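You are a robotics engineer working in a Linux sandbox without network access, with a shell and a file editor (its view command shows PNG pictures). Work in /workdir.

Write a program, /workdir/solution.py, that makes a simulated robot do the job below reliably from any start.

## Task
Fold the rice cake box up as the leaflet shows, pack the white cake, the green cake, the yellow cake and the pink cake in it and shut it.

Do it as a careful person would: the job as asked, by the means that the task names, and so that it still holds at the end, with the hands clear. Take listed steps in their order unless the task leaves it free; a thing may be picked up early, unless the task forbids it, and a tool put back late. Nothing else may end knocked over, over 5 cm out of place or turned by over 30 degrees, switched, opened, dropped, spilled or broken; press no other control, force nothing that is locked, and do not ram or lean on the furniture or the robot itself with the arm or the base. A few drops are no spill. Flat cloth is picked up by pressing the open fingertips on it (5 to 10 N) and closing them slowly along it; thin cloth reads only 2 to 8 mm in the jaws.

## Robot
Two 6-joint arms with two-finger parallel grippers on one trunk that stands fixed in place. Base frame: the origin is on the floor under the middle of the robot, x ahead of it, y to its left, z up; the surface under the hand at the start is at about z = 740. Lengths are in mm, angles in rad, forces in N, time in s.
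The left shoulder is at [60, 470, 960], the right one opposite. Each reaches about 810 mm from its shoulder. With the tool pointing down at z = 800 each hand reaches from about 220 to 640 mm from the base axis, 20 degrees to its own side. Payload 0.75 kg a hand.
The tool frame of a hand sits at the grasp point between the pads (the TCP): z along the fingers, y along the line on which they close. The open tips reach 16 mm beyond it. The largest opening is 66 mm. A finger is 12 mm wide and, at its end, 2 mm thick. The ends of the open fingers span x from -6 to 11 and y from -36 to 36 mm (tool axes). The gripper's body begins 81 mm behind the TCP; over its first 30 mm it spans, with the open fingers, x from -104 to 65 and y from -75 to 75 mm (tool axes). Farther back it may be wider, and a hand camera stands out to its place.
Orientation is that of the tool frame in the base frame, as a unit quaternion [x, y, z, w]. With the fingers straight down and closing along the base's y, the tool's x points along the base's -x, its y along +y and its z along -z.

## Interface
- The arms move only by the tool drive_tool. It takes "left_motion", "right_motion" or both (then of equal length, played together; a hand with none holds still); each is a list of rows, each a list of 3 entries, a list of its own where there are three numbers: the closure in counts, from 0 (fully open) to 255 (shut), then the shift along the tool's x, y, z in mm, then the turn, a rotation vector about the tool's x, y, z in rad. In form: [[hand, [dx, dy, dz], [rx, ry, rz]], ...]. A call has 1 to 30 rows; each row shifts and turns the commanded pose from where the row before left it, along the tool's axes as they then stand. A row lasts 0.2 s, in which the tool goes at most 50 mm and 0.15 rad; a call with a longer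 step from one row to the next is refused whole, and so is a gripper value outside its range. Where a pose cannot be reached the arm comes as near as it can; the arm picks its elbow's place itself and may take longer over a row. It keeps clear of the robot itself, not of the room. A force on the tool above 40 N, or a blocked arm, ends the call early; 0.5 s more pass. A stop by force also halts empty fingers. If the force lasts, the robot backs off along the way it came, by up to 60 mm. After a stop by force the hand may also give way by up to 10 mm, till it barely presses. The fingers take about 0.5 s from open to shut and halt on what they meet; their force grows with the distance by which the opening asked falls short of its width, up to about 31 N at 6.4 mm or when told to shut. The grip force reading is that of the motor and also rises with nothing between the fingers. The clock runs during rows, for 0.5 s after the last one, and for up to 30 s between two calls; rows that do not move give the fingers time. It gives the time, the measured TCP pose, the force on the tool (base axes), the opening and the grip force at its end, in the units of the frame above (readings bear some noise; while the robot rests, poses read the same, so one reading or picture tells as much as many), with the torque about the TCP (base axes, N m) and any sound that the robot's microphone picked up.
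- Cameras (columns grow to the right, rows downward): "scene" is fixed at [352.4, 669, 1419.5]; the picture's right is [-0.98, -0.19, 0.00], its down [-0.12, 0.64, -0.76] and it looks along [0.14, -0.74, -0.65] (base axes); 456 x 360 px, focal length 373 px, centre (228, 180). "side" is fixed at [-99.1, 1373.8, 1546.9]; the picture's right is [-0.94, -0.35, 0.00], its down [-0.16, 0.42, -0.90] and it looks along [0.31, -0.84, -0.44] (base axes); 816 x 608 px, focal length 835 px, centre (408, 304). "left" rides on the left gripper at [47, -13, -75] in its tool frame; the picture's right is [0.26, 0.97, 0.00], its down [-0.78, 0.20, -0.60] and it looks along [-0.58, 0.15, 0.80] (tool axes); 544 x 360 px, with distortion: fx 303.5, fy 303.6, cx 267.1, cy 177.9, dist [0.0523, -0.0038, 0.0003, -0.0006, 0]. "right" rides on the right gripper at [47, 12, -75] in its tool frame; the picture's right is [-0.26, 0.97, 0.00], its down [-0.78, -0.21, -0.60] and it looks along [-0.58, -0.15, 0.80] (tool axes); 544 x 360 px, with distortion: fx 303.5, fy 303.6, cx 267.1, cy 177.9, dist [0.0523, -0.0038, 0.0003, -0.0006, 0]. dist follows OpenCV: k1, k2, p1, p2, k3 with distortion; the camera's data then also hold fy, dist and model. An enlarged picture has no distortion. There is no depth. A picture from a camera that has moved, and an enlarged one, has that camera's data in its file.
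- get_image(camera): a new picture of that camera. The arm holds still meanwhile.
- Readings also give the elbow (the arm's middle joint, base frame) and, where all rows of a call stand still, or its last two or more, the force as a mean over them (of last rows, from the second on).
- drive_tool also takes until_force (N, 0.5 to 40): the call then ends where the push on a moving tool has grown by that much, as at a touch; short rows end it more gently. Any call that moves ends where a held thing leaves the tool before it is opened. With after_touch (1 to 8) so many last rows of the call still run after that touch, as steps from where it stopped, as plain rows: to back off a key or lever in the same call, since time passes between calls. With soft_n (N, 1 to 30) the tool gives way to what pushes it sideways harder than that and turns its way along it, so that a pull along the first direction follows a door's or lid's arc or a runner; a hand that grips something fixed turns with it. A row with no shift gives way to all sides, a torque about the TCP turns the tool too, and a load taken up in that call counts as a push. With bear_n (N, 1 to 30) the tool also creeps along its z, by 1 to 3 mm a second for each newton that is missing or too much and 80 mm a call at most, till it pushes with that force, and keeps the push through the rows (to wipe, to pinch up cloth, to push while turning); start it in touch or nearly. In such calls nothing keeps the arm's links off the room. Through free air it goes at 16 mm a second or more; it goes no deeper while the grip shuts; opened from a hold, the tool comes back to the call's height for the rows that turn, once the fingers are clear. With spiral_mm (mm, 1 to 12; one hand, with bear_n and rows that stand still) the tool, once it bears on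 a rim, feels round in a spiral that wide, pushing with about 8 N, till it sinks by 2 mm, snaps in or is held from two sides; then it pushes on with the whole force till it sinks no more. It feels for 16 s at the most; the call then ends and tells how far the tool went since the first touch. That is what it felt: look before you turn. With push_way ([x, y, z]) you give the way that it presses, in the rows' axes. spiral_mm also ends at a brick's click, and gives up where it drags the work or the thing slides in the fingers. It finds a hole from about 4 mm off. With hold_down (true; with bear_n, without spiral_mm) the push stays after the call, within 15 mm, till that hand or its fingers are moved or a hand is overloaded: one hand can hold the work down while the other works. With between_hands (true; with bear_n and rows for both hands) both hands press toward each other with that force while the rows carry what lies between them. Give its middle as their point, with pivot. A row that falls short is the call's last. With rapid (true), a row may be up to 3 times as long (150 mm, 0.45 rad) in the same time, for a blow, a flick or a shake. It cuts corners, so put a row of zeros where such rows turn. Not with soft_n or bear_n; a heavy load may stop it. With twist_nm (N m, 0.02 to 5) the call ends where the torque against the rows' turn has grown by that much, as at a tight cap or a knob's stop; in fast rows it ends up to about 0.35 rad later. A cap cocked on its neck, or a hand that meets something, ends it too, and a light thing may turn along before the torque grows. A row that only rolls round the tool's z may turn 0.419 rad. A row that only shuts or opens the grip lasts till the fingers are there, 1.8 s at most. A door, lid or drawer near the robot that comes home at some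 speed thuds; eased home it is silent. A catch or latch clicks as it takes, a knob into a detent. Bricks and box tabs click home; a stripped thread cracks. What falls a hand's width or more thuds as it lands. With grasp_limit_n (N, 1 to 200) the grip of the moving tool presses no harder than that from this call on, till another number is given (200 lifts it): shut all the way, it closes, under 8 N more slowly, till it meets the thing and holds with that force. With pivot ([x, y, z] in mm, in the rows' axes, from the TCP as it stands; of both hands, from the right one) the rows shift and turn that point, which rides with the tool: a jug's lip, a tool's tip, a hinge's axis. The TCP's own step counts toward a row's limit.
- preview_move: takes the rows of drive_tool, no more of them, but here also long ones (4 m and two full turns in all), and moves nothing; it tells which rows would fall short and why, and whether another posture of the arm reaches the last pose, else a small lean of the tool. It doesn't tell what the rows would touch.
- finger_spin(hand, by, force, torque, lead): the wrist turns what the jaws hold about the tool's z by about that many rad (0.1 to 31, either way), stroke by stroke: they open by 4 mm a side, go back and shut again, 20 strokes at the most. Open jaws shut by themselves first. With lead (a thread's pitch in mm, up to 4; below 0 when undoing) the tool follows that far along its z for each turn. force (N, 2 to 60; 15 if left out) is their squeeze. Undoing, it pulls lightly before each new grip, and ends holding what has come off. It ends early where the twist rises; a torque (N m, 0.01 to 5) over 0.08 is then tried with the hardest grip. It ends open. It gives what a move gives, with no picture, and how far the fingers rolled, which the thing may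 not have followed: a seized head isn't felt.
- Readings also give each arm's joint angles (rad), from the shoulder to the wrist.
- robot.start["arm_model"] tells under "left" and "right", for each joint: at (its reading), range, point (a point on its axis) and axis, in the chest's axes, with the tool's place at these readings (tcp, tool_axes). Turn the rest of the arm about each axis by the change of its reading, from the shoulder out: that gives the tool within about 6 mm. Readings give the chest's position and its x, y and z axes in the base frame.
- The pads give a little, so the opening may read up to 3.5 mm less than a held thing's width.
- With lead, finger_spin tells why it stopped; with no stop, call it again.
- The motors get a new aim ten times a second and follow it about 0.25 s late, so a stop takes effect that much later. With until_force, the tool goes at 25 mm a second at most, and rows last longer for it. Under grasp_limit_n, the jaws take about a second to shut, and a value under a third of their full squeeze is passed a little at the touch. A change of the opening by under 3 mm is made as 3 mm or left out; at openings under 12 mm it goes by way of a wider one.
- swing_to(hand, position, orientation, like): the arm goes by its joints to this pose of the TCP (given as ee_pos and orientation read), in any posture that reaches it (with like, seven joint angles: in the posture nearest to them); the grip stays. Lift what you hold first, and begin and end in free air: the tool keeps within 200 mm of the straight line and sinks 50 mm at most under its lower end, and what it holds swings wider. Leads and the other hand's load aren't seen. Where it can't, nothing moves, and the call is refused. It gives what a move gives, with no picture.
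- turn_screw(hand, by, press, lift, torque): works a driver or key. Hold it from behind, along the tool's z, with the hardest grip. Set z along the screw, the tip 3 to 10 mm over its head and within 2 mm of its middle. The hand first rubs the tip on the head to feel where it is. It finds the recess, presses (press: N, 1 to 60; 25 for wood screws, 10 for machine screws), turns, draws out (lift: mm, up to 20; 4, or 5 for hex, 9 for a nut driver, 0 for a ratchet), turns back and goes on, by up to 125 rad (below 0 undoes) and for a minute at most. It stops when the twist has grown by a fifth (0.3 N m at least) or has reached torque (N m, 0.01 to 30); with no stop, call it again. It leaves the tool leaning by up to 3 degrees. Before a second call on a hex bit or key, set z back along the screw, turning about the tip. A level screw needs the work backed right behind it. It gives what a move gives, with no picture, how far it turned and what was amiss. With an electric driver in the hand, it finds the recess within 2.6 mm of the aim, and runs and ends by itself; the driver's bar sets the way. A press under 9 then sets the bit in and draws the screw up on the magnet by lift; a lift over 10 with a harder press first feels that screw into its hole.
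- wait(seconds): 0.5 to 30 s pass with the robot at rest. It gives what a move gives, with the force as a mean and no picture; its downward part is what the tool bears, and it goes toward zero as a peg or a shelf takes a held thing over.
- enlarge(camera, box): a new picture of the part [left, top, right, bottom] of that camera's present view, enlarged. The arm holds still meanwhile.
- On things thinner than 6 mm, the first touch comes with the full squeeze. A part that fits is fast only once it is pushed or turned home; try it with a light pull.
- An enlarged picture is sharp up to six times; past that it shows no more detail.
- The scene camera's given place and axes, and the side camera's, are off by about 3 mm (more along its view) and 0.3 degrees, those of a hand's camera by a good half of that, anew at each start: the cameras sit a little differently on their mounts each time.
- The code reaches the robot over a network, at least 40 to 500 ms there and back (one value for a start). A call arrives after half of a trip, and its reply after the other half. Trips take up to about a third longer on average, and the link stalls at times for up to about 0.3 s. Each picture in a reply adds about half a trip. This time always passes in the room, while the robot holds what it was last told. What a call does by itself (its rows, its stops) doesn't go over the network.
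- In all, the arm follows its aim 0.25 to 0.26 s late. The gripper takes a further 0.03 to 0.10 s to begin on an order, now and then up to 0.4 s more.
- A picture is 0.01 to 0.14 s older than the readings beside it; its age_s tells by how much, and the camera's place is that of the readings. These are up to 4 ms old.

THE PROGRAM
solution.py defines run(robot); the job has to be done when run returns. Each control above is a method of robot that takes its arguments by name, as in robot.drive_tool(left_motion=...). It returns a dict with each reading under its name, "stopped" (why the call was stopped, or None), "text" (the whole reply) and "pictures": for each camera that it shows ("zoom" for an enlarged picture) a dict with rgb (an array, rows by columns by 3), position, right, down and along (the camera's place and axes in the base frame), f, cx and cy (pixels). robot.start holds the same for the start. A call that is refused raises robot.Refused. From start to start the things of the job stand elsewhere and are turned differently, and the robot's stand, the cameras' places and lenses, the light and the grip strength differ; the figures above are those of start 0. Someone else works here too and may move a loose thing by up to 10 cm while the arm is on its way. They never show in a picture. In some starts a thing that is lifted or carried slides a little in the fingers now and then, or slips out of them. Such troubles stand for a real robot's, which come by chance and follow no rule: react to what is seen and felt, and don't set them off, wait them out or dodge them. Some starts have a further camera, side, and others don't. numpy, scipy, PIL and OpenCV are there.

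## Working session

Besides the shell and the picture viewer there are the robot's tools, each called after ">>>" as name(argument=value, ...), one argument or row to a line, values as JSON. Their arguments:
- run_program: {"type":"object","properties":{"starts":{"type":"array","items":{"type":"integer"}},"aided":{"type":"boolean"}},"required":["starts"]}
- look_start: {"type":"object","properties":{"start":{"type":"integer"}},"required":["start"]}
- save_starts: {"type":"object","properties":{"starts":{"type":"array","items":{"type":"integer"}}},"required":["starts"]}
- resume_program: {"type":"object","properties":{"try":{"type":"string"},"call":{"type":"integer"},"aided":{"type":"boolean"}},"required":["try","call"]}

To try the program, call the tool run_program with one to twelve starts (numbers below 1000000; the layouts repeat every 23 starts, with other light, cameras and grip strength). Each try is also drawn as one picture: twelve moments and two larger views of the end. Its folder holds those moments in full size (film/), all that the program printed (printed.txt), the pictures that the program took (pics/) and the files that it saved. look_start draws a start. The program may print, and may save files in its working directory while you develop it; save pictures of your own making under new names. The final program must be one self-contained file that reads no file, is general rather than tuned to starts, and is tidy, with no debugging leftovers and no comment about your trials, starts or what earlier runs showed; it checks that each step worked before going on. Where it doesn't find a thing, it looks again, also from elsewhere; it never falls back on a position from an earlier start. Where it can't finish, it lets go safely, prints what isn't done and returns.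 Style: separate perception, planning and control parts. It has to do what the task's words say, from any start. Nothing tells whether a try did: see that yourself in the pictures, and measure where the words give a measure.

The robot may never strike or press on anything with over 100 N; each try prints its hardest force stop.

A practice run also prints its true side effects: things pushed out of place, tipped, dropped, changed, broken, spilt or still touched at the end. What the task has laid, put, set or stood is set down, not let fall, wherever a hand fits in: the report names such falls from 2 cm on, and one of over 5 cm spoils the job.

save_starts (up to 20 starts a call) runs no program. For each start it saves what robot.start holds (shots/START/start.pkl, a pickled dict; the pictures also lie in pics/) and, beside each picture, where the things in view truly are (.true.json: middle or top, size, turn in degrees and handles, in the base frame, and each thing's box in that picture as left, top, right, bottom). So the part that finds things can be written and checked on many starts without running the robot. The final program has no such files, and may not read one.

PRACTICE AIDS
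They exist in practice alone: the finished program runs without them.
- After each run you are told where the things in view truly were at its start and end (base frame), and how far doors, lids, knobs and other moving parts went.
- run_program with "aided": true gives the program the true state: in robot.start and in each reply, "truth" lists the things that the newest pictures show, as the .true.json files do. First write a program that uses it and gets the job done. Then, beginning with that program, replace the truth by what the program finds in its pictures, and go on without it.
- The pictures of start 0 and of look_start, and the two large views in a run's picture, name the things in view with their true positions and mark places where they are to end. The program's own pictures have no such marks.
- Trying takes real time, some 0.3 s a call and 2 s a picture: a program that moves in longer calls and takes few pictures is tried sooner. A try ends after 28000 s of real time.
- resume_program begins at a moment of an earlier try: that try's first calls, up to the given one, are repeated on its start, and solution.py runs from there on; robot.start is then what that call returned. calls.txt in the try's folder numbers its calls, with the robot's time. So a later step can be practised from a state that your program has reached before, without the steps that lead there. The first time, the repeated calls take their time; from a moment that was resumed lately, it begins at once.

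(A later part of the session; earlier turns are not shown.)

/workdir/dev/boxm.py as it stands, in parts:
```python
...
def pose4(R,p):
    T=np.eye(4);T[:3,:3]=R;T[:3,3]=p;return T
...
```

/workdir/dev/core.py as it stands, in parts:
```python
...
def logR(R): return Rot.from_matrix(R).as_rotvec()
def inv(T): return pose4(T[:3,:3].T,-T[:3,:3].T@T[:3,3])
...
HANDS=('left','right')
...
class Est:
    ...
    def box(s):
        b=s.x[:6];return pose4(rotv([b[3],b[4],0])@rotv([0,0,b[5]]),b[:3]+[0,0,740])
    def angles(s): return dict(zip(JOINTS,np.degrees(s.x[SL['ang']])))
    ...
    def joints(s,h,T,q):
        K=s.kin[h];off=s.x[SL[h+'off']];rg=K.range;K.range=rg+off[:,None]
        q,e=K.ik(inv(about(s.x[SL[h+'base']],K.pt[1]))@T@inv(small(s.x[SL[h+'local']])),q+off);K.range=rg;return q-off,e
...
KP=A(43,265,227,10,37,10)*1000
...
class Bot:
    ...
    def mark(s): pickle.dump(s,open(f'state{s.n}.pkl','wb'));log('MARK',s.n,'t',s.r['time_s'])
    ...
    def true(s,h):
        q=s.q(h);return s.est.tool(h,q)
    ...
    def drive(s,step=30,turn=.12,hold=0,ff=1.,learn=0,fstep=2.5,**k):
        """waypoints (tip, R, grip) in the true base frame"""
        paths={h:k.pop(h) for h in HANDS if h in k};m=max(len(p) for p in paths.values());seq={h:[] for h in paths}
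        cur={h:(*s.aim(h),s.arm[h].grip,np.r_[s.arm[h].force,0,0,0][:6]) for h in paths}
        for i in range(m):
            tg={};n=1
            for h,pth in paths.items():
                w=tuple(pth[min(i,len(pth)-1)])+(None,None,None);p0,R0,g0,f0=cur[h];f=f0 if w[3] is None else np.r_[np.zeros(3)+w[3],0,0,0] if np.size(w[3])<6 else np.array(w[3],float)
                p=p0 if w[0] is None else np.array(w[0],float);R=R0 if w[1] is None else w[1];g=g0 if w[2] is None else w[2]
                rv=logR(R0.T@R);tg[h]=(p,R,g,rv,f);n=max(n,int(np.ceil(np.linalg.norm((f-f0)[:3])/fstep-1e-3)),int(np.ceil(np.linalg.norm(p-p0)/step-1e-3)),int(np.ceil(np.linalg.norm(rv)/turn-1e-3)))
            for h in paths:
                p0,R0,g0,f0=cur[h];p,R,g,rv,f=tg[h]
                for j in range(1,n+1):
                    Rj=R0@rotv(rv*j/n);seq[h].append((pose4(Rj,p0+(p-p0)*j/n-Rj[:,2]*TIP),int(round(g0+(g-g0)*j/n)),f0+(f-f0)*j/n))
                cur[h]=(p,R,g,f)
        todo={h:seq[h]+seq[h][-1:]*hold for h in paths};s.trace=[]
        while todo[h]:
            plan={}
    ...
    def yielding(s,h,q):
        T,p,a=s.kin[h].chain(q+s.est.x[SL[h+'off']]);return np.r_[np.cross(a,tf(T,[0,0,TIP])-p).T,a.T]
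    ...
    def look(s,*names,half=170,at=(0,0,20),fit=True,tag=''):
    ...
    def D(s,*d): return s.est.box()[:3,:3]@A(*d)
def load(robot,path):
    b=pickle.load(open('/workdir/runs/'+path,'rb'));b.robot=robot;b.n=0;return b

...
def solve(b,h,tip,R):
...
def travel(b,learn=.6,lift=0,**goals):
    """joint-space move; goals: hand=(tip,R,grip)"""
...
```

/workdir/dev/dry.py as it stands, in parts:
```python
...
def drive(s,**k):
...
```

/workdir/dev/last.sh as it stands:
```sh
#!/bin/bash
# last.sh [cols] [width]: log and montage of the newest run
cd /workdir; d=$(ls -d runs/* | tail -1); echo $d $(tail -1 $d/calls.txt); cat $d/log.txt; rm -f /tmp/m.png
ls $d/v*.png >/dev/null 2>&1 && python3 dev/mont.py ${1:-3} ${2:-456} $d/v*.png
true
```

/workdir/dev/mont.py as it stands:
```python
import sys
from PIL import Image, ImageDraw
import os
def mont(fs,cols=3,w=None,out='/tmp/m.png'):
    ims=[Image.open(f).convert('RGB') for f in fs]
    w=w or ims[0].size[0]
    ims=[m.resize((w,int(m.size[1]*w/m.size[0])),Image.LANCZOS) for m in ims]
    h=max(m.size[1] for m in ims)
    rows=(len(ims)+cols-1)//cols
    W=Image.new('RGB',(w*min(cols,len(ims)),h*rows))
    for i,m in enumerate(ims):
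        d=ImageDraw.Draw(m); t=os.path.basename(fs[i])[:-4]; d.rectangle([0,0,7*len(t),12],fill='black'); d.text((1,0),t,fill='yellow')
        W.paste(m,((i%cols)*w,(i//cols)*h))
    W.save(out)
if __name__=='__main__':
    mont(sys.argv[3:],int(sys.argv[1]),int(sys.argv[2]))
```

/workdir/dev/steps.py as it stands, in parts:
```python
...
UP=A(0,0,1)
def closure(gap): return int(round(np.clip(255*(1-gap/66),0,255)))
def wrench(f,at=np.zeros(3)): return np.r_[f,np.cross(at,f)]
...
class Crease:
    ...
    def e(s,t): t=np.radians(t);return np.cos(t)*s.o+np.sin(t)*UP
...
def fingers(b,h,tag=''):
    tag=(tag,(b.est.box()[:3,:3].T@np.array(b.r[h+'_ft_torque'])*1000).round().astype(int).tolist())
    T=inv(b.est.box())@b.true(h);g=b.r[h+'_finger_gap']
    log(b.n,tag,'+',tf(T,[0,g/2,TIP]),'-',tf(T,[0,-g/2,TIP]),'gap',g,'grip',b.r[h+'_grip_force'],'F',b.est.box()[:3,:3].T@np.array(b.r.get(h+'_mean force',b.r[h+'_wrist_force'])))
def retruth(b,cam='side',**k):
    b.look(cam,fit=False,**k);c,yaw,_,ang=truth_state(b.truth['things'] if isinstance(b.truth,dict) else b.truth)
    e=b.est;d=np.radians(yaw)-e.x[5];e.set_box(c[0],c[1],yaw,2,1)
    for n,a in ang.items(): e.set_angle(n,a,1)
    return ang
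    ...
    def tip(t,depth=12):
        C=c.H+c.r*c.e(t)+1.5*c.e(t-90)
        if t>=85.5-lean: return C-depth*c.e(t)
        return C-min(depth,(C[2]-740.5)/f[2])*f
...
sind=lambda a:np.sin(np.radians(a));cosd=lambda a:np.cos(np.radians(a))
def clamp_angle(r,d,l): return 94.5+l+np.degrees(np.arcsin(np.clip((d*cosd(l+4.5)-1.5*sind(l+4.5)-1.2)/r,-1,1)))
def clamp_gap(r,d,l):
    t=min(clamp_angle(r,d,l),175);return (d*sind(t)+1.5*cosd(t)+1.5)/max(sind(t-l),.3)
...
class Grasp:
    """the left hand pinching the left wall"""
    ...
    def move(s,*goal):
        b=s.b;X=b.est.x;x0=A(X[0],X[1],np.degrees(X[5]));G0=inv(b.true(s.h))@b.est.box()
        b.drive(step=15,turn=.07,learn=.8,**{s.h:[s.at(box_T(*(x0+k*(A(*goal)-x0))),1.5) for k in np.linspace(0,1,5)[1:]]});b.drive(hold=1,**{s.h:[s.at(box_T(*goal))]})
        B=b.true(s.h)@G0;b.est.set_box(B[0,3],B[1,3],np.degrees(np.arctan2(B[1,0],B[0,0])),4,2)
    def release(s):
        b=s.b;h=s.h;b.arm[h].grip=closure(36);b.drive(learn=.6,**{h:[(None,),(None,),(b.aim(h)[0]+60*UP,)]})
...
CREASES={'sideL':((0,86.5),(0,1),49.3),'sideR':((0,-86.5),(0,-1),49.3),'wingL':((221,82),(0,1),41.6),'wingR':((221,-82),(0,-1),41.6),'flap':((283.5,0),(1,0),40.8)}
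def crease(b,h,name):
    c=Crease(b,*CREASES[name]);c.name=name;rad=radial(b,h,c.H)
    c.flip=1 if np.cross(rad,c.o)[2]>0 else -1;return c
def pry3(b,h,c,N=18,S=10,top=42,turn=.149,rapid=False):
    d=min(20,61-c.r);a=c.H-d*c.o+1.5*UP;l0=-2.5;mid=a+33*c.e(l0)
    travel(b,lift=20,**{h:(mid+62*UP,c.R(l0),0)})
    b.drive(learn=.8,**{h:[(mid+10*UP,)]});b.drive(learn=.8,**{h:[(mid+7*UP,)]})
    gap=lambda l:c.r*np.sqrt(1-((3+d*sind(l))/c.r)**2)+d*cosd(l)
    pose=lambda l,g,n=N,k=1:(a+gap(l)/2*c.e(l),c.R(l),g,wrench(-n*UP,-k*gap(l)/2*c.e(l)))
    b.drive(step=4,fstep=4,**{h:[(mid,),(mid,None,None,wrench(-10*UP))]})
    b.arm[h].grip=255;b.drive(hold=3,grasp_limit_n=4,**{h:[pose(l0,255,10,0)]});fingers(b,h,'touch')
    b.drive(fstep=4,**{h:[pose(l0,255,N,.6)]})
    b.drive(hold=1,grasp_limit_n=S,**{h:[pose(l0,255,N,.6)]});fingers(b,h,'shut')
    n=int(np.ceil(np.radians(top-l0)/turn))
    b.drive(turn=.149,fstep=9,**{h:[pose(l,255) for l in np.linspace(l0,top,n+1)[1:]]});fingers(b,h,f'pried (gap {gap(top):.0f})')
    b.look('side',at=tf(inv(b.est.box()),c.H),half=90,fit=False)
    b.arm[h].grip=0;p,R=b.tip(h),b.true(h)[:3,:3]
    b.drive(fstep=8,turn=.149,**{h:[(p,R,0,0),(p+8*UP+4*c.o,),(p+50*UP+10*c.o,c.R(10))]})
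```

```bash
cd /workdir; dev/last.sh 4 380 | sed 's/front=.*bearR=[0-9]*//'
```

```text
runs/037_start1 275 457.6 s enlarge
5  TRUE [343.0, 228.0, 742.0] 45.0 0 
MARK 5 t 407.4
10 ('touch', [-361, 35, -30]) + [219.7, 122.4, 1.3] - [220.2, 66.0, 3.5] gap 56.5 grip 11.8 F [-1.3, 4.4, 10.0]
12 ('shut', [-615, -64, 140]) + [220.0, 121.7, 1.7] - [220.4, 65.7, 3.7] gap 56.1 grip 9.3 F [-1.6, 3.3, 18.2]
13 ('pried (gap 53)', [-170, 297, -550]) + [220.0, 103.1, 35.2] - [221.0, 65.4, 4.1] gap 48.9 grip 7.7 F [-0.9, 15.3, 28.9]
14  TRUE [343.0, 229.0, 742.0] 46.0 0 sideL=90 bearL=84 bearR=80 wingL=60 wingR=1
STOP 15 stopped in row 2 (left hand): the force on the tool passed its limit at 45 N (the readings are from after the stop); the commanded pose is now the measured one
16  TRUE [347.0, 226.0, 742.0] 46.0 0 back=-1 sideL=90 bearL=84 bearR=80 wingL=28 wingR=1
MARK 16 t 422.0
21 ('touch', [-269, -38, -40]) + [218.5, -75.6, 4.8] - [218.1, -123.1, 3.5] gap 47.5 grip 0.9 F [0.7, -6.8, 6.7]
23 ('shut', [-278, -115, 0]) + [219.5, -93.1, 3.9] - [219.6, -110.5, 3.8] gap 17.4 grip 2.3 F [1.4, -7.3, 10.5]
24 ('pried (gap 53)', [-7, 21, 100]) + [220.0, -71.4, 4.3] - [220.0, -71.4, 4.3] gap 0.0 grip 11.5 F [0.7, -2.9, 2.1]
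25  TRUE [324.0, 237.0, 742.0] 51.0 0 sideL=90 sideR=89 bearL=84 bearR=80 wingL=28
!! joint jump left [3.8, 36.9, 107.5, 86.5, 25.2, -25.0] [6.0, 35.2, 103.3, 56.2, 25.0, 7.6]
27  TRUE [323.0, 241.0, 742.0] 53.0 0 flap=1 sideR=89 fearR=90 bearL=84 bearR=80 wingL=28
MARK 27 t 438.6
32 ('touch', [89, 330, -60]) + [324.5, 1.4, 1.3] - [267.4, 0.8, 3.3] gap 57.1 grip 9.0 F [4.5, -2.5, 10.8]
34 ('shut', [87, 466, 190]) + [324.1, 1.2, 1.5] - [269.1, 1.0, 3.0] gap 55.0 grip 9.5 F [1.7, -1.5, 14.6]
35 ('pried (gap 52)', [44, -42, 30]) + [286.6, 4.1, 19.2] - [268.6, 2.3, 4.6] gap 23.3 grip 0.2 F [5.9, -6.0, 12.8]
36  TRUE [323.0, 241.0, 742.0] 53.0 0 bearL=84 bearR=80 wingL=28
38  TRUE [322.0, 236.0, 742.0] 52.0 0 bearL=84 bearR=80 wingL=28
MARK 38 t 457.3
```

View /tmp/m.png

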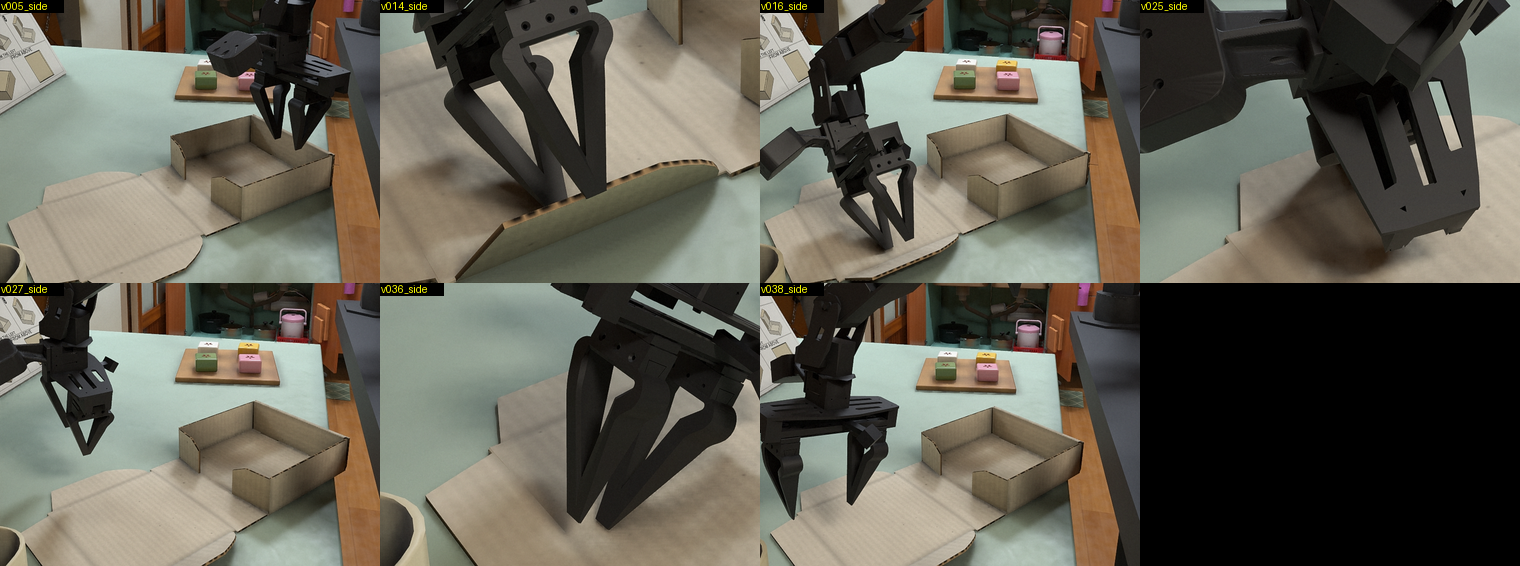

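```bash
cd /workdir; python3 - <<'E'
s=open('dev/steps.py').read()
i=s.rindex('def pry3')
s=s[:i]+'''def over(b,h,name,dd,l0=0,height=62):
    """hover over a crease, look, and give the refreshed crease"""
    c=crease(b,h,name);mid=c.H+(33-dd)*c.o
    travel(b,lift=20,**{h:(mid+height*UP,c.R(l0),0)});b.look(h);return crease(b,h,name)
def pry3(b,h,name,N=18,S=11,top=42,turn=.149):
    r=CREASES[name][2];d=(66-r)*.55;l0=-4;c=over(b,h,name,d,l0);a=c.H-d*c.o+1.5*UP;mid=a+33*c.e(l0)
    b.drive(learn=.8,**{h:[(mid+12*UP,c.R(l0))]});b.drive(learn=.8,**{h:[(mid+8*UP,)]})
    gap=lambda l:c.r*np.sqrt(1-((3+d*sind(l))/c.r)**2)+d*cosd(l)
    pose=lambda l,g,n=N,k=1:(a+gap(l)/2*c.e(l),c.R(l),g,wrench(-n*UP,-k*gap(l)/2*c.e(l)))
    b.drive(step=4,fstep=4,**{h:[(mid,),(mid,None,None,wrench(-8*UP))]})
    b.arm[h].grip=255;b.drive(hold=3,grasp_limit_n=5,**{h:[pose(l0,255,8,0)]});fingers(b,h,'touch')
    if b.r[h+'_finger_gap']>r:
        b.drive(fstep=4,hold=1,grasp_limit_n=S,**{h:[pose(l0,255,N,.3)]});fingers(b,h,'shut')
        n=int(np.ceil(np.radians(top-l0)/turn))
        b.drive(turn=.149,fstep=9,**{h:[pose(l,255,np.interp(l,(15,top),(N,10))) for l in np.linspace(l0,top,n+1)[1:]]});fingers(b,h,f'pried (gap {gap(top):.0f})')
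    p,R=b.tip(h),b.true(h)[:3,:3];g=b.arm[h].grip=closure(b.r[h+'_finger_gap']+3)
    b.drive(fstep=8,turn=.149,**{h:[(p+3*UP,R,g,0),(p+25*UP,),(p+60*UP+10*c.o,c.R(10),0)]})
def squeeze(b,h,name,target=165,lmax=45,N=13,S=9):
    r=CREASES[name][2];t0=b.est.angles()[name];d=min(42,58-r*cosd(t0));c=over(b,h,name,d,0,max(62,r*sind(t0)+25));a=c.H-d*c.o+1.5*UP;mid=a+33*c.o
    L=next((l for l in range(15,lmax) if clamp_angle(r,d,l)>=target),lmax);ge=clamp_gap(r,d,L)
    pose=lambda l,g,grip,n=N:(a+g/2*c.e(l),c.R(l),grip,wrench(-n*UP,-g/2*c.e(l)))
    b.drive(learn=.8,step=15,**{h:[(mid+(r*sind(t0)+10)*UP,c.R(0))]});b.drive(learn=.8,step=15,**{h:[(mid+6*UP,)]})
    b.drive(step=4,fstep=4,**{h:[(mid,),pose(0,66,0)]})
    g1=d+r*cosd(t0);ls=np.linspace(0,1,15)[1:];gs=np.interp(ls,(0,.15,.5,1),(66,g1,g1*.8,ge))
    b.drive(turn=.1,grasp_limit_n=S,hold=1,**{h:[pose(L*min(1,k/.65),g,closure(g)) for k,g in zip(ls,gs)]});fingers(b,h,f'd={d:.0f} L={L} ge={ge:.0f}')
    b.arm[h].grip=255;b.drive(hold=2,**{h:[(None,)]});fingers(b,h,'clamp')
    b.look('side',at=tf(inv(b.est.box()),c.H),half=90,fit=False)
    g=b.r[h+'_finger_gap']
    b.drive(turn=.149,fstep=8,grasp_limit_n=200,**{h:[pose(L*(1-k),g+(66-g)*k,closure(g+(66-g)*k),6) for k in np.linspace(0,1,8)[1:]]+[(mid+4*UP+2*c.o,c.R(0),0,0),(mid+(r+20)*UP+6*c.o,)]})
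'''
open('dev/steps.py','w').write(s)
E
cat > solution.py <<'E'
import sys; sys.path.insert(0,'/workdir/dev')
from steps import *
def run(robot):
    b=load(robot,'037_start1/state38.pkl');e=b.est;h='left'
    see=lambda:retruth(b,half=260,at=(100,0,0))
    for n in('wingR','flap','wingL'):
        for k in range(4):
            t=see()[n];b.mark()
            if t>(86 if n!='flap' else 60): break
            pry3(b,h,n) if t<15 else squeeze(b,h,n,165 if n!='flap' else 140)
    see();b.mark()
E
python3 dev/dry.py
```

```text
!! joint jump left [6.0, 32.5, 108.5, 45.4, 21.5, 25.0] [3.9, 31.7, 114.1, 81.7, 19.4, -12.6]
!! joint jump left [3.9, 31.7, 114.1, 81.7, 19.4, -12.6] [1.8, 32.2, 118.8, 112.4, 24.9, -44.9]
!! joint jump left [1.8, 27.9, 119.3, 103.8, 24.0, -35.5] [4.0, 26.2, 114.1, 65.3, 21.3, 4.6]
!! joint jump left [4.0, 26.2, 114.1, 65.3, 21.3, 4.6] [6.2, 26.0, 107.7, 33.8, 27.8, 37.3]
!! joint jump left [6.0, 32.5, 108.5, 45.4, 21.5, 25.0] [3.9, 31.7, 114.1, 81.7, 19.4, -12.6]
!! joint jump left [3.9, 31.7, 114.1, 81.7, 19.4, -12.6] [1.8, 32.2, 118.8, 112.4, 24.9, -44.9]
!! joint jump left [1.8, 27.9, 119.3, 103.8, 24.0, -35.5] [4.0, 26.2, 114.1, 65.3, 21.3, 4.6]
!! joint jump left [4.0, 26.2, 114.1, 65.3, 21.3, 4.6] [6.2, 26.0, 107.7, 33.8, 27.8, 37.3]
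!! joint jump left [6.0, 32.5, 108.5, 45.4, 21.5, 25.0] [3.9, 31.7, 114.1, 81.7, 19.4, -12.6]
!! joint jump left [3.9, 31.7, 114.1, 81.7, 19.4, -12.6] [1.8, 32.2, 118.8, 112.4, 24.9, -44.9]
!! joint jump left [1.8, 27.9, 119.3, 103.8, 24.0, -35.5] [4.0, 26.2, 114.1, 65.3, 21.3, 4.6]
!! joint jump left [4.0, 26.2, 114.1, 65.3, 21.3, 4.6] [6.2, 26.0, 107.7, 33.8, 27.8, 37.3]
!! joint jump left [6.0, 32.5, 108.5, 45.4, 21.5, 25.0] [3.9, 31.7, 114.1, 81.7, 19.4, -12.6]
!! joint jump left [3.9, 31.7, 114.1, 81.7, 19.4, -12.6] [1.8, 32.2, 118.8, 112.4, 24.9, -44.9]
!! joint jump left [1.8, 27.9, 119.3, 103.8, 24.0, -35.5] [4.0, 26.2, 114.1, 65.3, 21.3, 4.6]
!! joint jump left [4.0, 26.2, 114.1, 65.3, 21.3, 4.6] [6.2, 26.0, 107.7, 33.8, 27.8, 37.3]
 dry ok
```

>>> resume_program(
  try="037_start1",
  call=275,
  aided=true,
)

```text
start 1: the program ran to its end; ended at 634 s after 112 calls; force stops 7, the hardest at 45 N; side effects: shorts basket was pushed out of place; picture: runs/038_start1/film.png
truly, at the start (base frame, mm): rice cake box middle [379.0, 185.0, 741.0], turned -81.0 degrees; white cake middle [490.0, -224.0, 767.0], turned 96.0 degrees; rice cake box inside top [380.0, 185.0, 743.0], turned -81.0 degrees; green cake middle [477.0, -129.0, 767.0], turned 104.0 degrees; yellow cake middle [395.0, -237.0, 767.0], turned 92.0 degrees; pink cake middle [381.0, -142.0, 767.0], turned 100.0 degrees; cake board middle [436.0, -183.0, 746.0], turned 98.0 degrees; rice cake box right front ear middle [290.0, 59.0, 741.0], turned to -0.0 degrees (shut 90.0, open 0.0); rice cake box wall top middle [246.0, 164.0, 741.0], turned to -0.0 degrees (shut 90.0, open 0.0); rice cake box front wall middle [274.0, 169.0, 741.0], turned to -0.0 degrees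 (shut 90.0, open 0.0); rice cake box inner wall middle [219.0, 160.0, 741.0], turned to -0.0 degrees (shut 90.0, open 0.0); rice cake box right side middle [396.0, 75.0, 741.0], turned to 0.0 degrees (shut 90.0, open 0.0); rice cake box left front ear middle [255.0, 278.0, 741.0], turned to -0.0 degrees (shut 90.0, open 0.0); rice cake box left side middle [362.0, 295.0, 741.0], turned to 0.0 degrees (shut 90.0, open 0.0); rice cake box right back ear middle [500.0, 92.0, 741.0], turned to 0.0 degrees (shut 90.0, open 0.0); rice cake box back wall middle [484.0, 202.0, 741.0], turned to -0.0 degrees (shut 90.0, open 0.0)
truly, at the end (base frame, mm): rice cake box middle [307.0, 159.0, 741.0], turned -30.0 degrees; white cake middle [490.0, -224.0, 767.0], turned 96.0 degrees; rice cake box inside top [308.0, 160.0, 743.0], turned -30.0 degrees; green cake middle [477.0, -129.0, 767.0], turned 104.0 degrees; yellow cake middle [395.0, -237.0, 767.0], turned 92.0 degrees; pink cake middle [381.0, -142.0, 767.0], turned 100.0 degrees; rice cake box left lid wing middle [341.0, 382.0, 760.0], turned to 91.0 degrees (shut 90.0, open 0.0); rice cake box lid middle [410.0, 338.0, 741.0], turned to -0.0 degrees (shut 90.0, open 0.0); rice cake box lid flap middle [458.0, 422.0, 742.0], turned to 0.4 degrees (shut 90.0, open 0.0); rice cake box left back ear middle [296.0, 259.0, 766.0], turned to 83.2 degrees (shut 90.0, open 0.0); rice cake box back wall middle [360.0, 251.0, 741.0], turned to -0.0 degrees (shut 90.0, open 0.0); rice cake box right lid wing middle [499.0, 291.0, 743.0], turned to 4.3 degrees (shut 90.0, open 0.0); rice cake box right back ear middle [400.0, 201.0, 767.0], turned to 79.8 degrees (shut 90.0, open 0.0); rice cake box left side middle [232.0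, 202.0, 766.0], turned to 90.5 degrees (shut 90.0, open 0.0); cake board middle [436.0, -183.0, 746.0], turned 98.0 degrees; rice cake box wall top middle [268.0, 91.0, 791.0], turned to 79.2 degrees (shut 90.0, open 0.0)
truly, parts that move: rice cake box right front ear turns from 90 (shut) to 0 (open) degrees: -0 at the start, -0 to 89.6 on the way, 89.6 at the end; rice cake box wall top turns from 90 (shut) to 0 (open) degrees: -0 at the start, -0 to 79.2 on the way, 79.2 at the end; rice cake box front wall turns from 90 (shut) to 0 (open) degrees: -0 at the start, -0 to 89.5 on the way, 89.5 at the end; rice cake box inner wall turns from 90 (shut) to 0 (open) degrees: -0 at the start, -0 to 99.9 on the way, 99.9 at the end; rice cake box right side turns from 90 (shut) to 0 (open) degrees: 0 at the start, 0 to 88.7 on the way, 88.7 at the end; rice cake box left front ear turns from 90 (shut) to 0 (open) degrees: -0 at the start, -0 to -0 on the way, -0 at the end; rice cake box left side turns from 90 (shut) to 0 (open) degrees: 0 at the start, 0 to 90.6 on the way, 90.5 at the end; rice cake box right back ear turns from 90 (shut) to 0 (open) degrees: 0 at the start, 0 to 80.1 on the way, 79.8 at the end
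```

```bash
cd /workdir; dev/last.sh 5 300 | sed -E 's/(front|top|inner|side.|.ear.)=[-0-9()]* ?//g' | grep -v 'joint jump'
```

```text
runs/038_start1 387 633.5 s enlarge
1  TRUE [322.0, 236.0, 742.0] 52.0 0 wingL=28
MARK 1 t 457.3
3  ('left',) {'n': 51, 'inl': 50, 'of': 52, 'chi': 1.0} box [323.1, 235.7, 52.2] TRUE [322.0, 236.0, 742.0] 52.0 0 wingL=28(27)
7 ('touch', [73, -45, 50]) + [220.5, -71.9, 2.7] - [220.4, -120.7, -0.1] gap 48.9 grip 2.4 F [1.8, -8.6, 2.9]
8 ('shut', [193, -53, -140]) + [223.0, -74.1, 2.7] - [223.1, -114.3, 0.4] gap 40.3 grip 8.8 F [-0.6, 0.6, 11.5]
9 ('pried (gap 50)', [19, 40, 40]) + [222.2, -70.2, 4.5] - [221.5, -84.5, 16.2] gap 18.5 grip 0.1 F [-0.2, -1.3, 4.2]
11  TRUE [315.0, 239.0, 741.0] 55.0 0 wingL=28
MARK 11 t 474.6
13  ('left',) {'n': 49, 'inl': 49, 'of': 51, 'chi': 0.8} box [316.1, 238.8, 54.9] TRUE [315.0, 239.0, 741.0] 55.0 0 wingL=28(27)
17 ('touch', [-37, -87, -10]) + [221.9, -76.5, 3.1] - [221.8, -122.8, 0.5] gap 46.4 grip 3.7 F [1.9, -6.5, 3.6]
18 ('shut', [302, 4, -80]) + [221.4, -79.3, 2.8] - [221.3, -119.3, 0.7] gap 40.1 grip 8.6 F [1.4, -4.1, 10.3]
19 ('pried (gap 50)', [65, 46, 30]) + [220.6, -73.3, 4.4] - [220.3, -86.1, 15.1] gap 16.8 grip 0.0 F [0.3, -1.6, 2.1]
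21  TRUE [306.0, 242.0, 742.0] 55.0 0 wingL=27
MARK 21 t 489.5
23  ('left',) {'n': 48, 'inl': 48, 'of': 51, 'chi': 0.4} box [306.4, 241.9, 55.0] TRUE [306.0, 242.0, 742.0] 55.0 0 wingL=27(27)
27 ('touch', [20, -47, -30]) + [219.6, -78.9, 2.9] - [219.4, -123.3, 0.3] gap 44.5 grip 3.7 F [0.9, -5.7, 3.6]
28 ('shut', [263, 25, -70]) + [220.4, -81.6, 2.8] - [220.3, -119.9, 0.4] gap 38.4 grip 8.8 F [0.8, -1.8, 11.1]
29 ('pried (gap 50)', [15, 84, 0]) + [221.4, -85.8, 8.7] - [221.4, -85.8, 8.7] gap 0.0 grip 26.0 F [0.5, -2.0, 1.7]
31  TRUE [301.0, 244.0, 742.0] 55.0 0 wingL=27 wingR=1
MARK 31 t 505.7
33  ('left',) {'n': 48, 'inl': 48, 'of': 51, 'chi': 0.7} box [301.8, 244.0, 54.6] TRUE [301.0, 244.0, 742.0] 55.0 0 wingL=27(27) wingR=1(1)
37 ('touch', [37, -35, 70]) + [219.6, -75.6, 2.9] - [219.3, -121.3, 0.1] gap 45.8 grip 4.3 F [2.8, -8.8, 3.0]
38 ('shut', [264, -95, -110]) + [219.2, -79.0, 3.1] - [219.0, -117.4, 0.9] gap 38.4 grip 9.4 F [0.6, -1.3, 11.7]
39 ('pried (gap 50)', [-36, -1, -20]) + [217.8, -78.1, 7.0] - [217.7, -79.1, 7.9] gap 1.3 grip 0.1 F [-0.7, -0.9, 1.9]
41  TRUE [294.0, 249.0, 742.0] 56.0 0 wingL=27 wingR=4
MARK 41 t 521.8
43  ('left',) {'n': 47, 'inl': 47, 'of': 47, 'chi': 1.5} box [295.3, 248.0, 55.5] TRUE [294.0, 249.0, 742.0] 56.0 0 wingL=27(27) wingR=4(4)
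47 ('touch', [218, -724, -240]) + [336.0, -7.2, 11.1] - [286.9, -7.2, 12.5] gap 49.1 grip 2.4 F [6.6, -3.0, 16.3]
48 ('shut', [382, -502, -60]) + [328.0, -6.0, 10.9] - [297.6, -5.9, 11.4] gap 30.4 grip 2.4 F [6.8, -3.3, 20.9]
49 ('pried (gap 49)', [-34, 49, -80]) + [279.8, 6.6, 4.2] - [279.8, 6.6, 4.2] gap 0.0 grip 0.1 F [0.6, -0.8, 3.6]
51  TRUE [293.0, 228.0, 741.0] 58.0 0 wingL=27 wingR=4
MARK 51 t 538.8
53  ('left',) {'n': 44, 'inl': 44, 'of': 44, 'chi': 0.8} box [293.2, 227.1, 58.0] TRUE [293.0, 228.0, 741.0] 58.0 0 wingL=27(27) wingR=4(4)
STOP 56 stopped in row 4 (left hand): the force on the tool passed its limit at 40 N (the readings are from after the stop); the commanded pose is now the measured one
57 ('touch', [496, -869, -140]) + [337.2, -9.1, 10.5] - [295.8, -9.0, 11.3] gap 41.4 grip 2.5 F [3.9, 0.1, 29.5]
58 ('shut', [429, -876, -240]) + [331.7, -6.7, 9.9] - [308.6, -6.5, 10.1] gap 23.1 grip 3.6 F [4.3, -1.0, 33.5]
59 ('pried (gap 49)', [38, -23, -40]) + [286.9, 9.0, 3.6] - [286.9, 9.0, 3.6] gap 0.0 grip 25.8 F [2.4, -2.0, 4.7]
61  TRUE [291.0, 209.0, 741.0] 61.0 0 wingL=27 wingR=4
MARK 61 t 553.9
63  ('left',) {'n': 44, 'inl': 44, 'of': 44, 'chi': 0.7} box [291.8, 208.5, 60.8] TRUE [291.0, 209.0, 741.0] 61.0 0 wingL=27(27) wingR=4(4)
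STOP 66 stopped in row 4 (left hand): the force on the tool passed its limit at 40 N (the readings are from after the stop); the commanded pose is now the measured one
67 ('touch', [438, -1072, -10]) + [339.3, -9.1, 11.2] - [291.8, -9.3, 12.7] gap 47.5 grip 2.5 F [4.2, 4.3, 31.8]
68 ('shut', [354, -1085, -140]) + [332.2, -8.6, 10.4] - [303.6, -8.2, 10.9] gap 28.6 grip 4.2 F [4.4, 3.5, 37.3]
69 ('pried (gap 49)', [56, 43, -10]) + [281.4, 7.2, 4.3] - [281.4, 7.2, 4.3] gap 0.0 grip 17.2 F [0.6, -2.1, 4.8]
71  TRUE [290.0, 187.0, 741.0] 64.0 0 wingL=27 wingR=4
MARK 71 t 569.4
73  ('left',) {'n': 44, 'inl': 44, 'of': 44, 'chi': 0.4} box [289.9, 186.9, 64.0] TRUE [290.0, 187.0, 741.0] 64.0 0 wingL=27(27) wingR=4(4)
STOP 76 stopped in row 4 (left hand): the force on the tool passed its limit at 40 N (the readings are from after the stop); the commanded pose is now the measured one
77 ('touch', [484, -1155, -270]) + [334.1, -8.8, 10.9] - [291.3, -8.6, 12.2] gap 42.8 grip 3.2 F [3.7, 2.5, 34.3]
STOP 78 stopped in row 4 (left hand): the force on the tool passed its limit at 40 N (the readings are from after the stop); the commanded pose is now the measured one
78 ('shut', [-25, -246, 10]) + [331.9, -7.8, 10.8] - [300.4, -7.6, 11.6] gap 31.5 grip 0.6 F [-0.2, 1.0, 2.9]
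79 ('pried (gap 49)', [18, -14, -40]) + [287.9, 10.0, 4.8] - [287.3, 10.0, 4.3] gap 0.8 grip 0.1 F [1.6, 2.2, 6.0]
81  TRUE [288.0, 175.0, 741.0] 66.0 0 wingL=27 wingR=4
MARK 81 t 584.7
83  ('left',) {'n': 39, 'inl': 39, 'of': 39, 'chi': 0.8} box [287.8, 176.0, 66.2] TRUE [288.0, 175.0, 741.0] 66.0 0 wingL=27(27) wingR=4(4)
STOP 87 stopped in row 12 (left hand): the force on the tool passed its limit at 41 N (the readings are from after the stop); the commanded pose is now the measured one
87 ('d=21 L=45 ge=10', [140, 29, -20]) + [221.2, 91.8, 33.4] - [221.2, 64.8, 5.1] gap 39.1 grip 0.2 F [0.6, -4.0, -1.9]
88 ('clamp', [-117, -8, -20]) + [221.2, 84.5, 25.8] - [221.2, 72.4, 13.0] gap 17.6 grip 0.1 F [-0.1, -1.2, -2.5]
89  TRUE [293.0, 170.0, 742.0] 64.0 0 wingL=40 wingR=4
91  TRUE [294.0, 168.0, 742.0] 63.0 0 wingL=33 wingR=4
MARK 91 t 602.5
93  ('left',) {'n': 40, 'inl': 40, 'of': 40, 'chi': 0.5} box [294.2, 168.4, 63.2] TRUE [294.0, 168.0, 742.0] 63.0 0 wingL=33(33) wingR=4(4)
STOP 97 stopped in row 10 (left hand): the force on the tool passed its limit at 40 N (the readings are from after the stop); the commanded pose is now the measured one
97 ('d=23 L=45 ge=10', [-139, -14, 20]) + [219.8, 89.4, 29.0] - [220.0, 64.0, 5.5] gap 34.6 grip 1.7 F [2.1, -3.9, -0.3]
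98 ('clamp', [-117, 120, -90]) + [220.2, 85.1, 29.1] - [220.3, 65.8, 11.3] gap 26.2 grip 5.8 F [-1.2, 5.1, 7.7]
99  TRUE [298.0, 162.0, 742.0] 60.0 0 wingL=76 wingR=4
101  TRUE [302.0, 160.0, 742.0] 60.0 0 wingL=45 wingR=4
MARK 101 t 616.8
103  ('left',) {'n': 41, 'inl': 41, 'of': 42, 'chi': 0.5} box [302.0, 160.3, 59.6] TRUE [302.0, 160.0, 742.0] 60.0 0 wingL=45(45) wingR=4(4)
107 ('d=29 L=45 ge=10', [80, 140, -190]) + [220.3, 60.1, 9.5] - [220.4, 53.9, 3.4] gap 8.8 grip 0.1 F [-1.3, 14.0, 29.0]
108 ('clamp', [267, 296, -130]) + [220.4, 59.1, 9.0] - [220.5, 53.3, 3.2] gap 8.2 grip 21.7 F [-0.6, 13.6, 29.3]
109  TRUE [301.0, 161.0, 742.0] 60.0 0 wingL=163 wingR=4
111  TRUE [307.0, 159.0, 741.0] 60.0 0 wingL=91 wingR=4
MARK 111 t 632.6
112  TRUE [307.0, 159.0, 741.0] 60.0 0 wingL=91 wingR=4
MARK 112 t 632.6
```

```bash
cd /workdir
cat > /tmp/sv.py <<'E'
import sys;sys.path.insert(0,'/workdir/dev');import os;os.chdir('/tmp')
from core import *
np.set_printoptions(precision=1,suppress=True,linewidth=200)
run=sys.argv[1];b=pickle.load(open(f'/workdir/runs/{run}/'+sys.argv[2],'rb'));D=np.loadtxt(f'/workdir/runs/{run}/servo.txt')
for i in range(int(sys.argv[3]),int(sys.argv[4]) or len(D)):
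    r=D[i];h=HANDS[int(r[0])];q,lead,bias,f,qm=r[3:33].reshape(5,6);J=b.yielding(h,q);cmd=q+lead-bias+J.T@f/KP
    tau=KP*(cmd-qm+bias-lead);w=np.linalg.solve(J.T,tau)
    print(i,int(r[1]),'q',np.degrees(q).round(),'err',(qm-q)*1e3,'bias',bias*1e3,'lead',lead*1e3,'ff',f[:3],'implied',w[:3],'tip err',(J@(qm-q))[:3])
E
wc -l runs/038_start1/servo.txt; python3 /tmp/sv.py 038_start1 state112.pkl 78 0; python3 /tmp/sv.py 038_start1 state112.pkl 0 8
```

```text
85 runs/038_start1/servo.txt
78 0 q [ 13.   7. 133.   4.  41.  76.] err [-0.8 -1.5 -9.  -1.3  4.1  1.9] bias [ -7.2 -10.   14.5   9.2  -5.3 -13.5] lead [  5.   11.  -10.    1.3  -3.   -6. ] ff [0. 0. 0.] implied [-6.6  1.7 -3.3] tip err [ 3.4 -0.4  2.2]
79 0 q [ 13.  11. 133.   4.  37.  76.] err [ 2.7 -2.8  1.   2.3  3.2 -2.8] bias [ -7.7 -10.9   9.1   8.4  -2.9 -12.3] lead [ 0.6 11.  10.   2.5 -3.  -6. ] ff [0. 0. 0.] implied [ 2.3 -0.3 -2.6] tip err [-0.9 -0.9  0.6]
80 0 q [ 13.  18. 133.   4.  30.  76.] err [ 2.6  3.4  4.6 -0.2 -8.6 -0.4] bias [ -5.5 -13.1   9.9  10.2  -0.3 -14.6] lead [ 0.9 11.  10.   3.8 -3.  -6. ] ff [0. 0. 0.] implied [ 2.9 -0.4  4.2] tip err [-1.2 -0.4 -1.7]
81 0 q [ 13.  19. 133.   4.  29.  76.] err [ 2.5 -2.   4.4 -0.3 -1.9 -0.3] bias [ -3.5 -10.4  13.6  10.1  -7.2 -14.9] lead [ 0.9 11.  10.   4.  -3.  -6. ] ff [  0.   0. -13.] implied [  4.8  -0.9 -14.6] tip err [-1.4 -0.4 -0. ]
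82 0 q [19. 48. 88. -3. 90. 85.] err [-2.3 -4.3  5.7  6.2 -6.1 11.2] bias [ -3.5 -10.4  13.6  10.1  -7.2 -14.9] lead [  5.   11.  -10.    1.8   3.    6. ] ff [  0.   0. -13.] implied [  9.5  -3.6 -16.2] tip err [-0.6 -0.4 -0. ]
83 0 q [19. 48. 88. -3. 90. 85.] err [-2.3 -0.3 -0.3  6.2 -2.1 10.2] bias [ -3.5 -10.4  13.6  10.1  -7.2 -14.9] lead [  5.   11.  -10.    1.8   3.    6. ] ff [  0.   0. -13.] implied [  0.1  -0.  -13. ] tip err [ 0.1 -0.7 -0.3]
84 0 q [ 12.   7. 133.   4.  41.  76.] err [ 5.4 -4.1 -7.4 -1.6  2.9  9.7] bias [ -3.5 -10.4  13.6  10.1  -7.2 -14.9] lead [ -5.  -11.  -10.    2.1   3.   -6. ] ff [0. 0. 0.] implied [-3.3  2.  -4.9] tip err [ 2.9 -2.1  2.6]
0 0 q [13. 40. 76.  3. 69. 69.] err [  4.9  -3.6   1.1 -11.4   0.1  13.4] bias [ -2.8   7.1   5.1  11.6  -3.9 -17.1] lead [  5.  11. -10.   4.   3.   6.] ff [0. 0. 0.] implied [ 4.6 -0.5 -1.3] tip err [ 0.2 -0.2  1.5]
1 0 q [13. 45. 77.  3. 63. 70.] err [ 6.2  4.  -3.  -2.6  4.4 10. ] bias [ 0.1  5.   5.8  4.8 -3.8 -9.1] lead [ 4. 11. 10.  4. -3.  6.] ff [0. 0. 0.] implied [-7.3  2.7  1.6] tip err [-1.3 -2.3 -1.2]
2 0 q [13. 46. 77.  3. 62. 70.] err [ 6.2  4.3 -3.3 -2.5  7.5  9.7] bias [ 5.1  8.1  3.4  2.6 -0.3 -1.1] lead [ 4.  11.  10.   3.6 -3.   6. ] ff [0. 0. 0.] implied [-8.4  2.9  1.6] tip err [-1.8 -2.2 -1.2]
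3 0 q [13. 47. 77.  3. 62. 70.] err [  1.2  -5.4   5.7   7.7 -13.8   0.2] bias [10.1 11.6  0.8  0.6  5.7  6.7] lead [ 4.1 11.   9.6  2.9 -3.   6. ] ff [ 0.  0. -8.] implied [13.3 -3.4 -9.9] tip err [ 1.4 -2.5  1.1]
4 0 q [13. 46. 78.  3. 61. 69.] err [ -1.5  -7.6  14.1   7.3 -17.9  -8.2] bias [10.1 11.6  0.8  0.6  5.7  6.7] lead [ -5.  -11.   10.    1.2  -3.   -4.8] ff [ 0.  0. -8.] implied [ 26.1  -7.  -10.9] tip err [-0.1 -0.7  0.2]
5 0 q [13. 46. 78.  3. 61. 69.] err [ -8.5 -10.6  19.1   8.3 -19.9  -8.2] bias [10.1 11.6  0.8  0.6  5.7  6.7] lead [ -5.  -11.   10.    1.2  -3.   -4.8] ff [  0.   0. -18.] implied [ 34.9  -9.9 -22.4] tip err [-0.1  2.7  0.4]
6 0 q [  2.  32. 119. 112.  25. -44.] err [ -3.6   5.8   6.7 -50.5 -29.4   3.1] bias [10.1 11.6  0.8  0.6  5.7  6.7] lead [-5.  10.5 10.   4.   3.  -6. ] ff [  0.   0. -10.] implied [ -0.   -0.8 -10. ] tip err [-7.2  6.4 -9.6]
7 0 q [ 9. 30. 94. 10. 49. 61.] err [-11.8 -10.   10.8  10.  -14.6 -18.8] bias [10.1 11.6  0.8  0.6  5.7  6.7] lead [  5.  11. -10.  -4.   3.   6.] ff [0. 0. 0.] implied [19.9 -5.5 -1.7] tip err [1.6 4.1 2.4]
```

```bash
cd /workdir; python3 - <<'E'
s=open('dev/steps.py').read()
s=s.replace("d=(66-r)*.55;l0=-4;","d=(66-r)*.58;l0=-3.1;")
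i=s.rindex("    b.drive(step=4,fstep=4,**{h:[(mid,),(mid,None,None,wrench(-8*UP))]})");j=s.rindex("        n=int(np.ceil(np.radians(top-l0)/turn))")
s=s[:i]+'''    b.drive(step=4,fstep=5,**{h:[(mid,),(mid,None,None,wrench(-N*UP,-13*c.o))]});fingers(b,h,'pressed')
    b.arm[h].grip=255;b.drive(hold=5,grasp_limit_n=S,**{h:[pose(l0,255,N,.45)]});fingers(b,h,f'shut ({gap(l0):.0f})')
    if b.r[h+'_finger_gap']>r:
'''+s[j:]
s=s.replace("def pry3(b,h,name,N=18,S=11,top=42,turn=.149)","def pry3(b,h,name,N=19,S=8,top=40,turn=.149)").replace("np.interp(l,(15,top),(N,10))","np.interp(l,(10,top),(N,9))")
s=s.replace("pose(L*min(1,k/.65),g,closure(g)) for","pose(L*min(1,k/.65),g,closure(g),np.interp(k,(.2,.65),(N,8))) for")
open('dev/steps.py','w').write(s)
E
cat > solution.py <<'E'
import sys; sys.path.insert(0,'/workdir/dev')
from steps import *
def run(robot):
    b=load(robot,'038_start1/state112.pkl');e=b.est;h='left'
    see=lambda:retruth(b,half=260,at=(100,0,0))
    G=Grasp(b);G.move(372,165,42);G.release()
    for n in('wingR','flap'):
        for k in range(4):
            t=see()[n];b.mark()
            if t>(86 if n!='flap' else 60): break
            pry3(b,h,n) if t<15 else squeeze(b,h,n,165 if n!='flap' else 140)
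    see();b.mark()
E
python3 dev/dry.py | sort | uniq
```

```text
WARN 3 __init__ 170 left {'stand': 10, 'table': 45, 'arm': 235} q5min 37.0 [ 53.  17. 128.   5.  37. 116.]Traceback (most recent call last):
  File "/workdir/dev/dry.py", line 19, in <module>
    runpy.run_path('/workdir/solution.py')['run'](None)
    ~~~~~~~~~~~~~~~~~~~~~~~~~~~~~~~~~~~~~~~~~~~~~^^^^^^
  File "/workdir/solution.py", line 11, in run
    pry3(b,h,n) if t<15 else squeeze(b,h,n,165 if n!='flap' else 140)
    ~~~~^^^^^^^
  File "/workdir/dev/steps.py", line 240, in pry3
    r=CREASES[name][2];d=(66-r)*.58;l0=-3.1;c=over(b,h,name,d,l0);a=c.H-d*c.o+1.5*UP;mid=a+33*c.e(l0)
                                              ~~~~^^^^^^^^^^^^^^^
  File "/workdir/dev/steps.py", line 238, in over
    travel(b,lift=20,**{h:(mid+height*UP,c.R(l0),0)});b.look(h);return crease(b,h,name)
    ~~~~~~^^^^^^^^^^^^^^^^^^^^^^^^^^^^^^^^^^^^^^^^^^^
  File "/workdir/dev/core.py", line 290, in travel
    qs={h:solve(b,h,g[0],g[1]) for h,g in goals.items()};n=max(int(np.abs(qs[h]-b.arm[h].q).max()/.1)+1 for h in goals);P={}
          ~~~~~^^^^^^^^^^^^^^^
  File "/workdir/dev/core.py", line 286, in solve
    if best is None: raise RuntimeError(f'no posture {h} {tip.round()}')
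                     ^^^^^^^^^^^^^^^^^^^^^^^^^^^^^^^^^^^^^^^^^^^^^^^^^^^
RuntimeError: no posture left [604. 238. 803.]
```

```bash
cd /workdir; sed -i 's/G=Grasp(b);G.move(372,165,42)/G=Grasp(b,u=35);G.move(350,175,45)/' solution.py; python3 dev/dry.py | sort | uniq
```

```text
 dry ok
!! joint jump left [11.8, 35.3, 101.9, 75.2, 22.2, -2.9] [13.5, 34.9, 96.0, 43.1, 26.6, 30.1]
!! joint jump left [13.4, 39.5, 96.1, 51.5, 23.0, 21.1] [11.8, 38.8, 101.6, 83.5, 21.4, -11.7]
```

```bash
cd /workdir; python3 - <<'E'
s=open('dev/core.py').read()
s=s.replace("        for i in range(m):\n            tg={};n=1\n","        qw={h:s.arm[h].q for h in paths}\n        for i in range(m):\n            tg={};n=1\n")
s=s.replace("                rv=logR(R0.T@R);tg[h]=","                q=s.est.joints(h,pose4(R,p-R[:,2]*TIP),qw[h])[0];n=max(n,min(8,int(np.ceil(np.abs(q-qw[h]).max()/.22))));qw[h]=q\n                rv=logR(R0.T@R);tg[h]=")
open('dev/core.py','w').write(s)
E
python3 dev/dry.py | sort | uniq
```

```text
 dry ok
```

>>> resume_program(
  try="038_start1",
  call=387,
  aided=true,
)

```text
start 1: the program crashed; ended at 647 s after 9 calls; force stops 6, the hardest at 41 N; side effects: shorts basket was pushed out of place; picture: runs/039_start1/film.png
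truly, at the start (base frame, mm): rice cake box middle [379.0, 185.0, 741.0], turned -81.0 degrees; white cake middle [490.0, -224.0, 767.0], turned 96.0 degrees; rice cake box inside top [380.0, 185.0, 743.0], turned -81.0 degrees; green cake middle [477.0, -129.0, 767.0], turned 104.0 degrees; yellow cake middle [395.0, -237.0, 767.0], turned 92.0 degrees; pink cake middle [381.0, -142.0, 767.0], turned 100.0 degrees; cake board middle [436.0, -183.0, 746.0], turned 98.0 degrees; rice cake box right front ear middle [290.0, 59.0, 741.0], turned to -0.0 degrees (shut 90.0, open 0.0); rice cake box wall top middle [246.0, 164.0, 741.0], turned to -0.0 degrees (shut 90.0, open 0.0); rice cake box front wall middle [274.0, 169.0, 741.0], turned to -0.0 degrees (shut 90.0, open 0.0); rice cake box inner wall middle [219.0, 160.0, 741.0], turned to -0.0 degrees (shut 90.0, open 0.0); rice cake box right side middle [396.0, 75.0, 741.0], turned to 0.0 degrees (shut 90.0, open 0.0); rice cake box left front ear middle [255.0, 278.0, 741.0], turned to -0.0 degrees (shut 90.0, open 0.0); rice cake box left side middle [362.0, 295.0, 741.0], turned to 0.0 degrees (shut 90.0, open 0.0); rice cake box right back ear middle [500.0, 92.0, 741.0], turned to 0.0 degrees (shut 90.0, open 0.0); rice cake box back wall middle [484.0, 202.0, 741.0], turned to -0.0 degrees (shut 90.0, open 0.0)
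truly, at the end (base frame, mm): rice cake box middle [357.0, 178.0, 742.0], turned -45.0 degrees; white cake middle [490.0, -224.0, 767.0], turned 96.0 degrees; rice cake box inside top [358.0, 179.0, 743.0], turned -45.0 degrees; green cake middle [477.0, -129.0, 767.0], turned 104.0 degrees; yellow cake middle [395.0, -237.0, 767.0], turned 92.0 degrees; pink cake middle [381.0, -142.0, 767.0], turned 100.0 degrees; rice cake box left side middle [296.0, 239.0, 766.0], turned to 90.5 degrees (shut 90.0, open 0.0); rice cake box left back ear middle [373.0, 277.0, 766.0], turned to 83.2 degrees (shut 90.0, open 0.0); rice cake box wall top middle [301.0, 122.0, 791.0], turned to 79.2 degrees (shut 90.0, open 0.0); rice cake box back wall middle [432.0, 253.0, 742.0], turned to -0.3 degrees (shut 90.0, open 0.0); rice cake box inner wall middle [304.0, 125.0, 768.0], turned to 99.8 degrees (shut 90.0, open 0.0); rice cake box front wall middle [299.0, 120.0, 766.0], turned to 89.5 degrees (shut 90.0, open 0.0); rice cake box right back ear middle [458.0, 194.0, 767.0], turned to 79.8 degrees (shut 90.0, open 0.0); rice cake box right side middle [418.0, 116.0, 766.0], turned to 88.7 degrees (shut 90.0, open 0.0); rice cake box left lid wing middle [448.0, 384.0, 760.0], turned to 91.0 degrees (shut 90.0, open 0.0); rice cake box lid middle [503.0, 324.0, 741.0], turned to 0.2 degrees (shut 90.0, open 0.0)
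truly, parts that move: rice cake box right front ear turns from 90 (shut) to 0 (open) degrees: -0 at the start, -0 to -0 on the way, -0 at the end; rice cake box wall top turns from 90 (shut) to 0 (open) degrees: -0 at the start, -0 to 79.2 on the way, 79.2 at the end; rice cake box front wall turns from 90 (shut) to 0 (open) degrees: -0 at the start, -0 to 89.5 on the way, 89.5 at the end; rice cake box inner wall turns from 90 (shut) to 0 (open) degrees: -0 at the start, -0 to 99.8 on the way, 99.8 at the end; rice cake box right side turns from 90 (shut) to 0 (open) degrees: 0 at the start, 0 to 88.7 on the way, 88.7 at the end; rice cake box left front ear turns from 90 (shut) to 0 (open) degrees: -0 at the start, -0 to -0 on the way, -0 at the end; rice cake box left side turns from 90 (shut) to 0 (open) degrees: 0 at the start, 0 to 90.5 on the way, 90.5 at the end; rice cake box right back ear turns from 90 (shut) to 0 (open) degrees: 0 at the start, 0 to 80 on the way, 79.8 at the end
Traceback (most recent call last):
  File "solution.py", line 9, in run
    t=see()[n];b.mark()
      ~~~~~^^^
KeyError: 'wingR'
```

```bash
cd /workdir; dev/last.sh 5 300 | sed -E 's/(front|top|inner|side.|.ear.)=[-0-9()]* ?//g' | grep -v "joint jump\|'inl'"
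```

```text
runs/039_start1 396 646.6 s enlarge
5 ('pinched', [-4, 67, -60]) + [36.0, 88.4, 25.2] - [36.0, 86.5, 25.2] gap 1.9 grip 32.7 F [-1.3, -4.5, -5.2]
9  TRUE [357.0, 178.0, 742.0] 45.0 0 wingL=91
```

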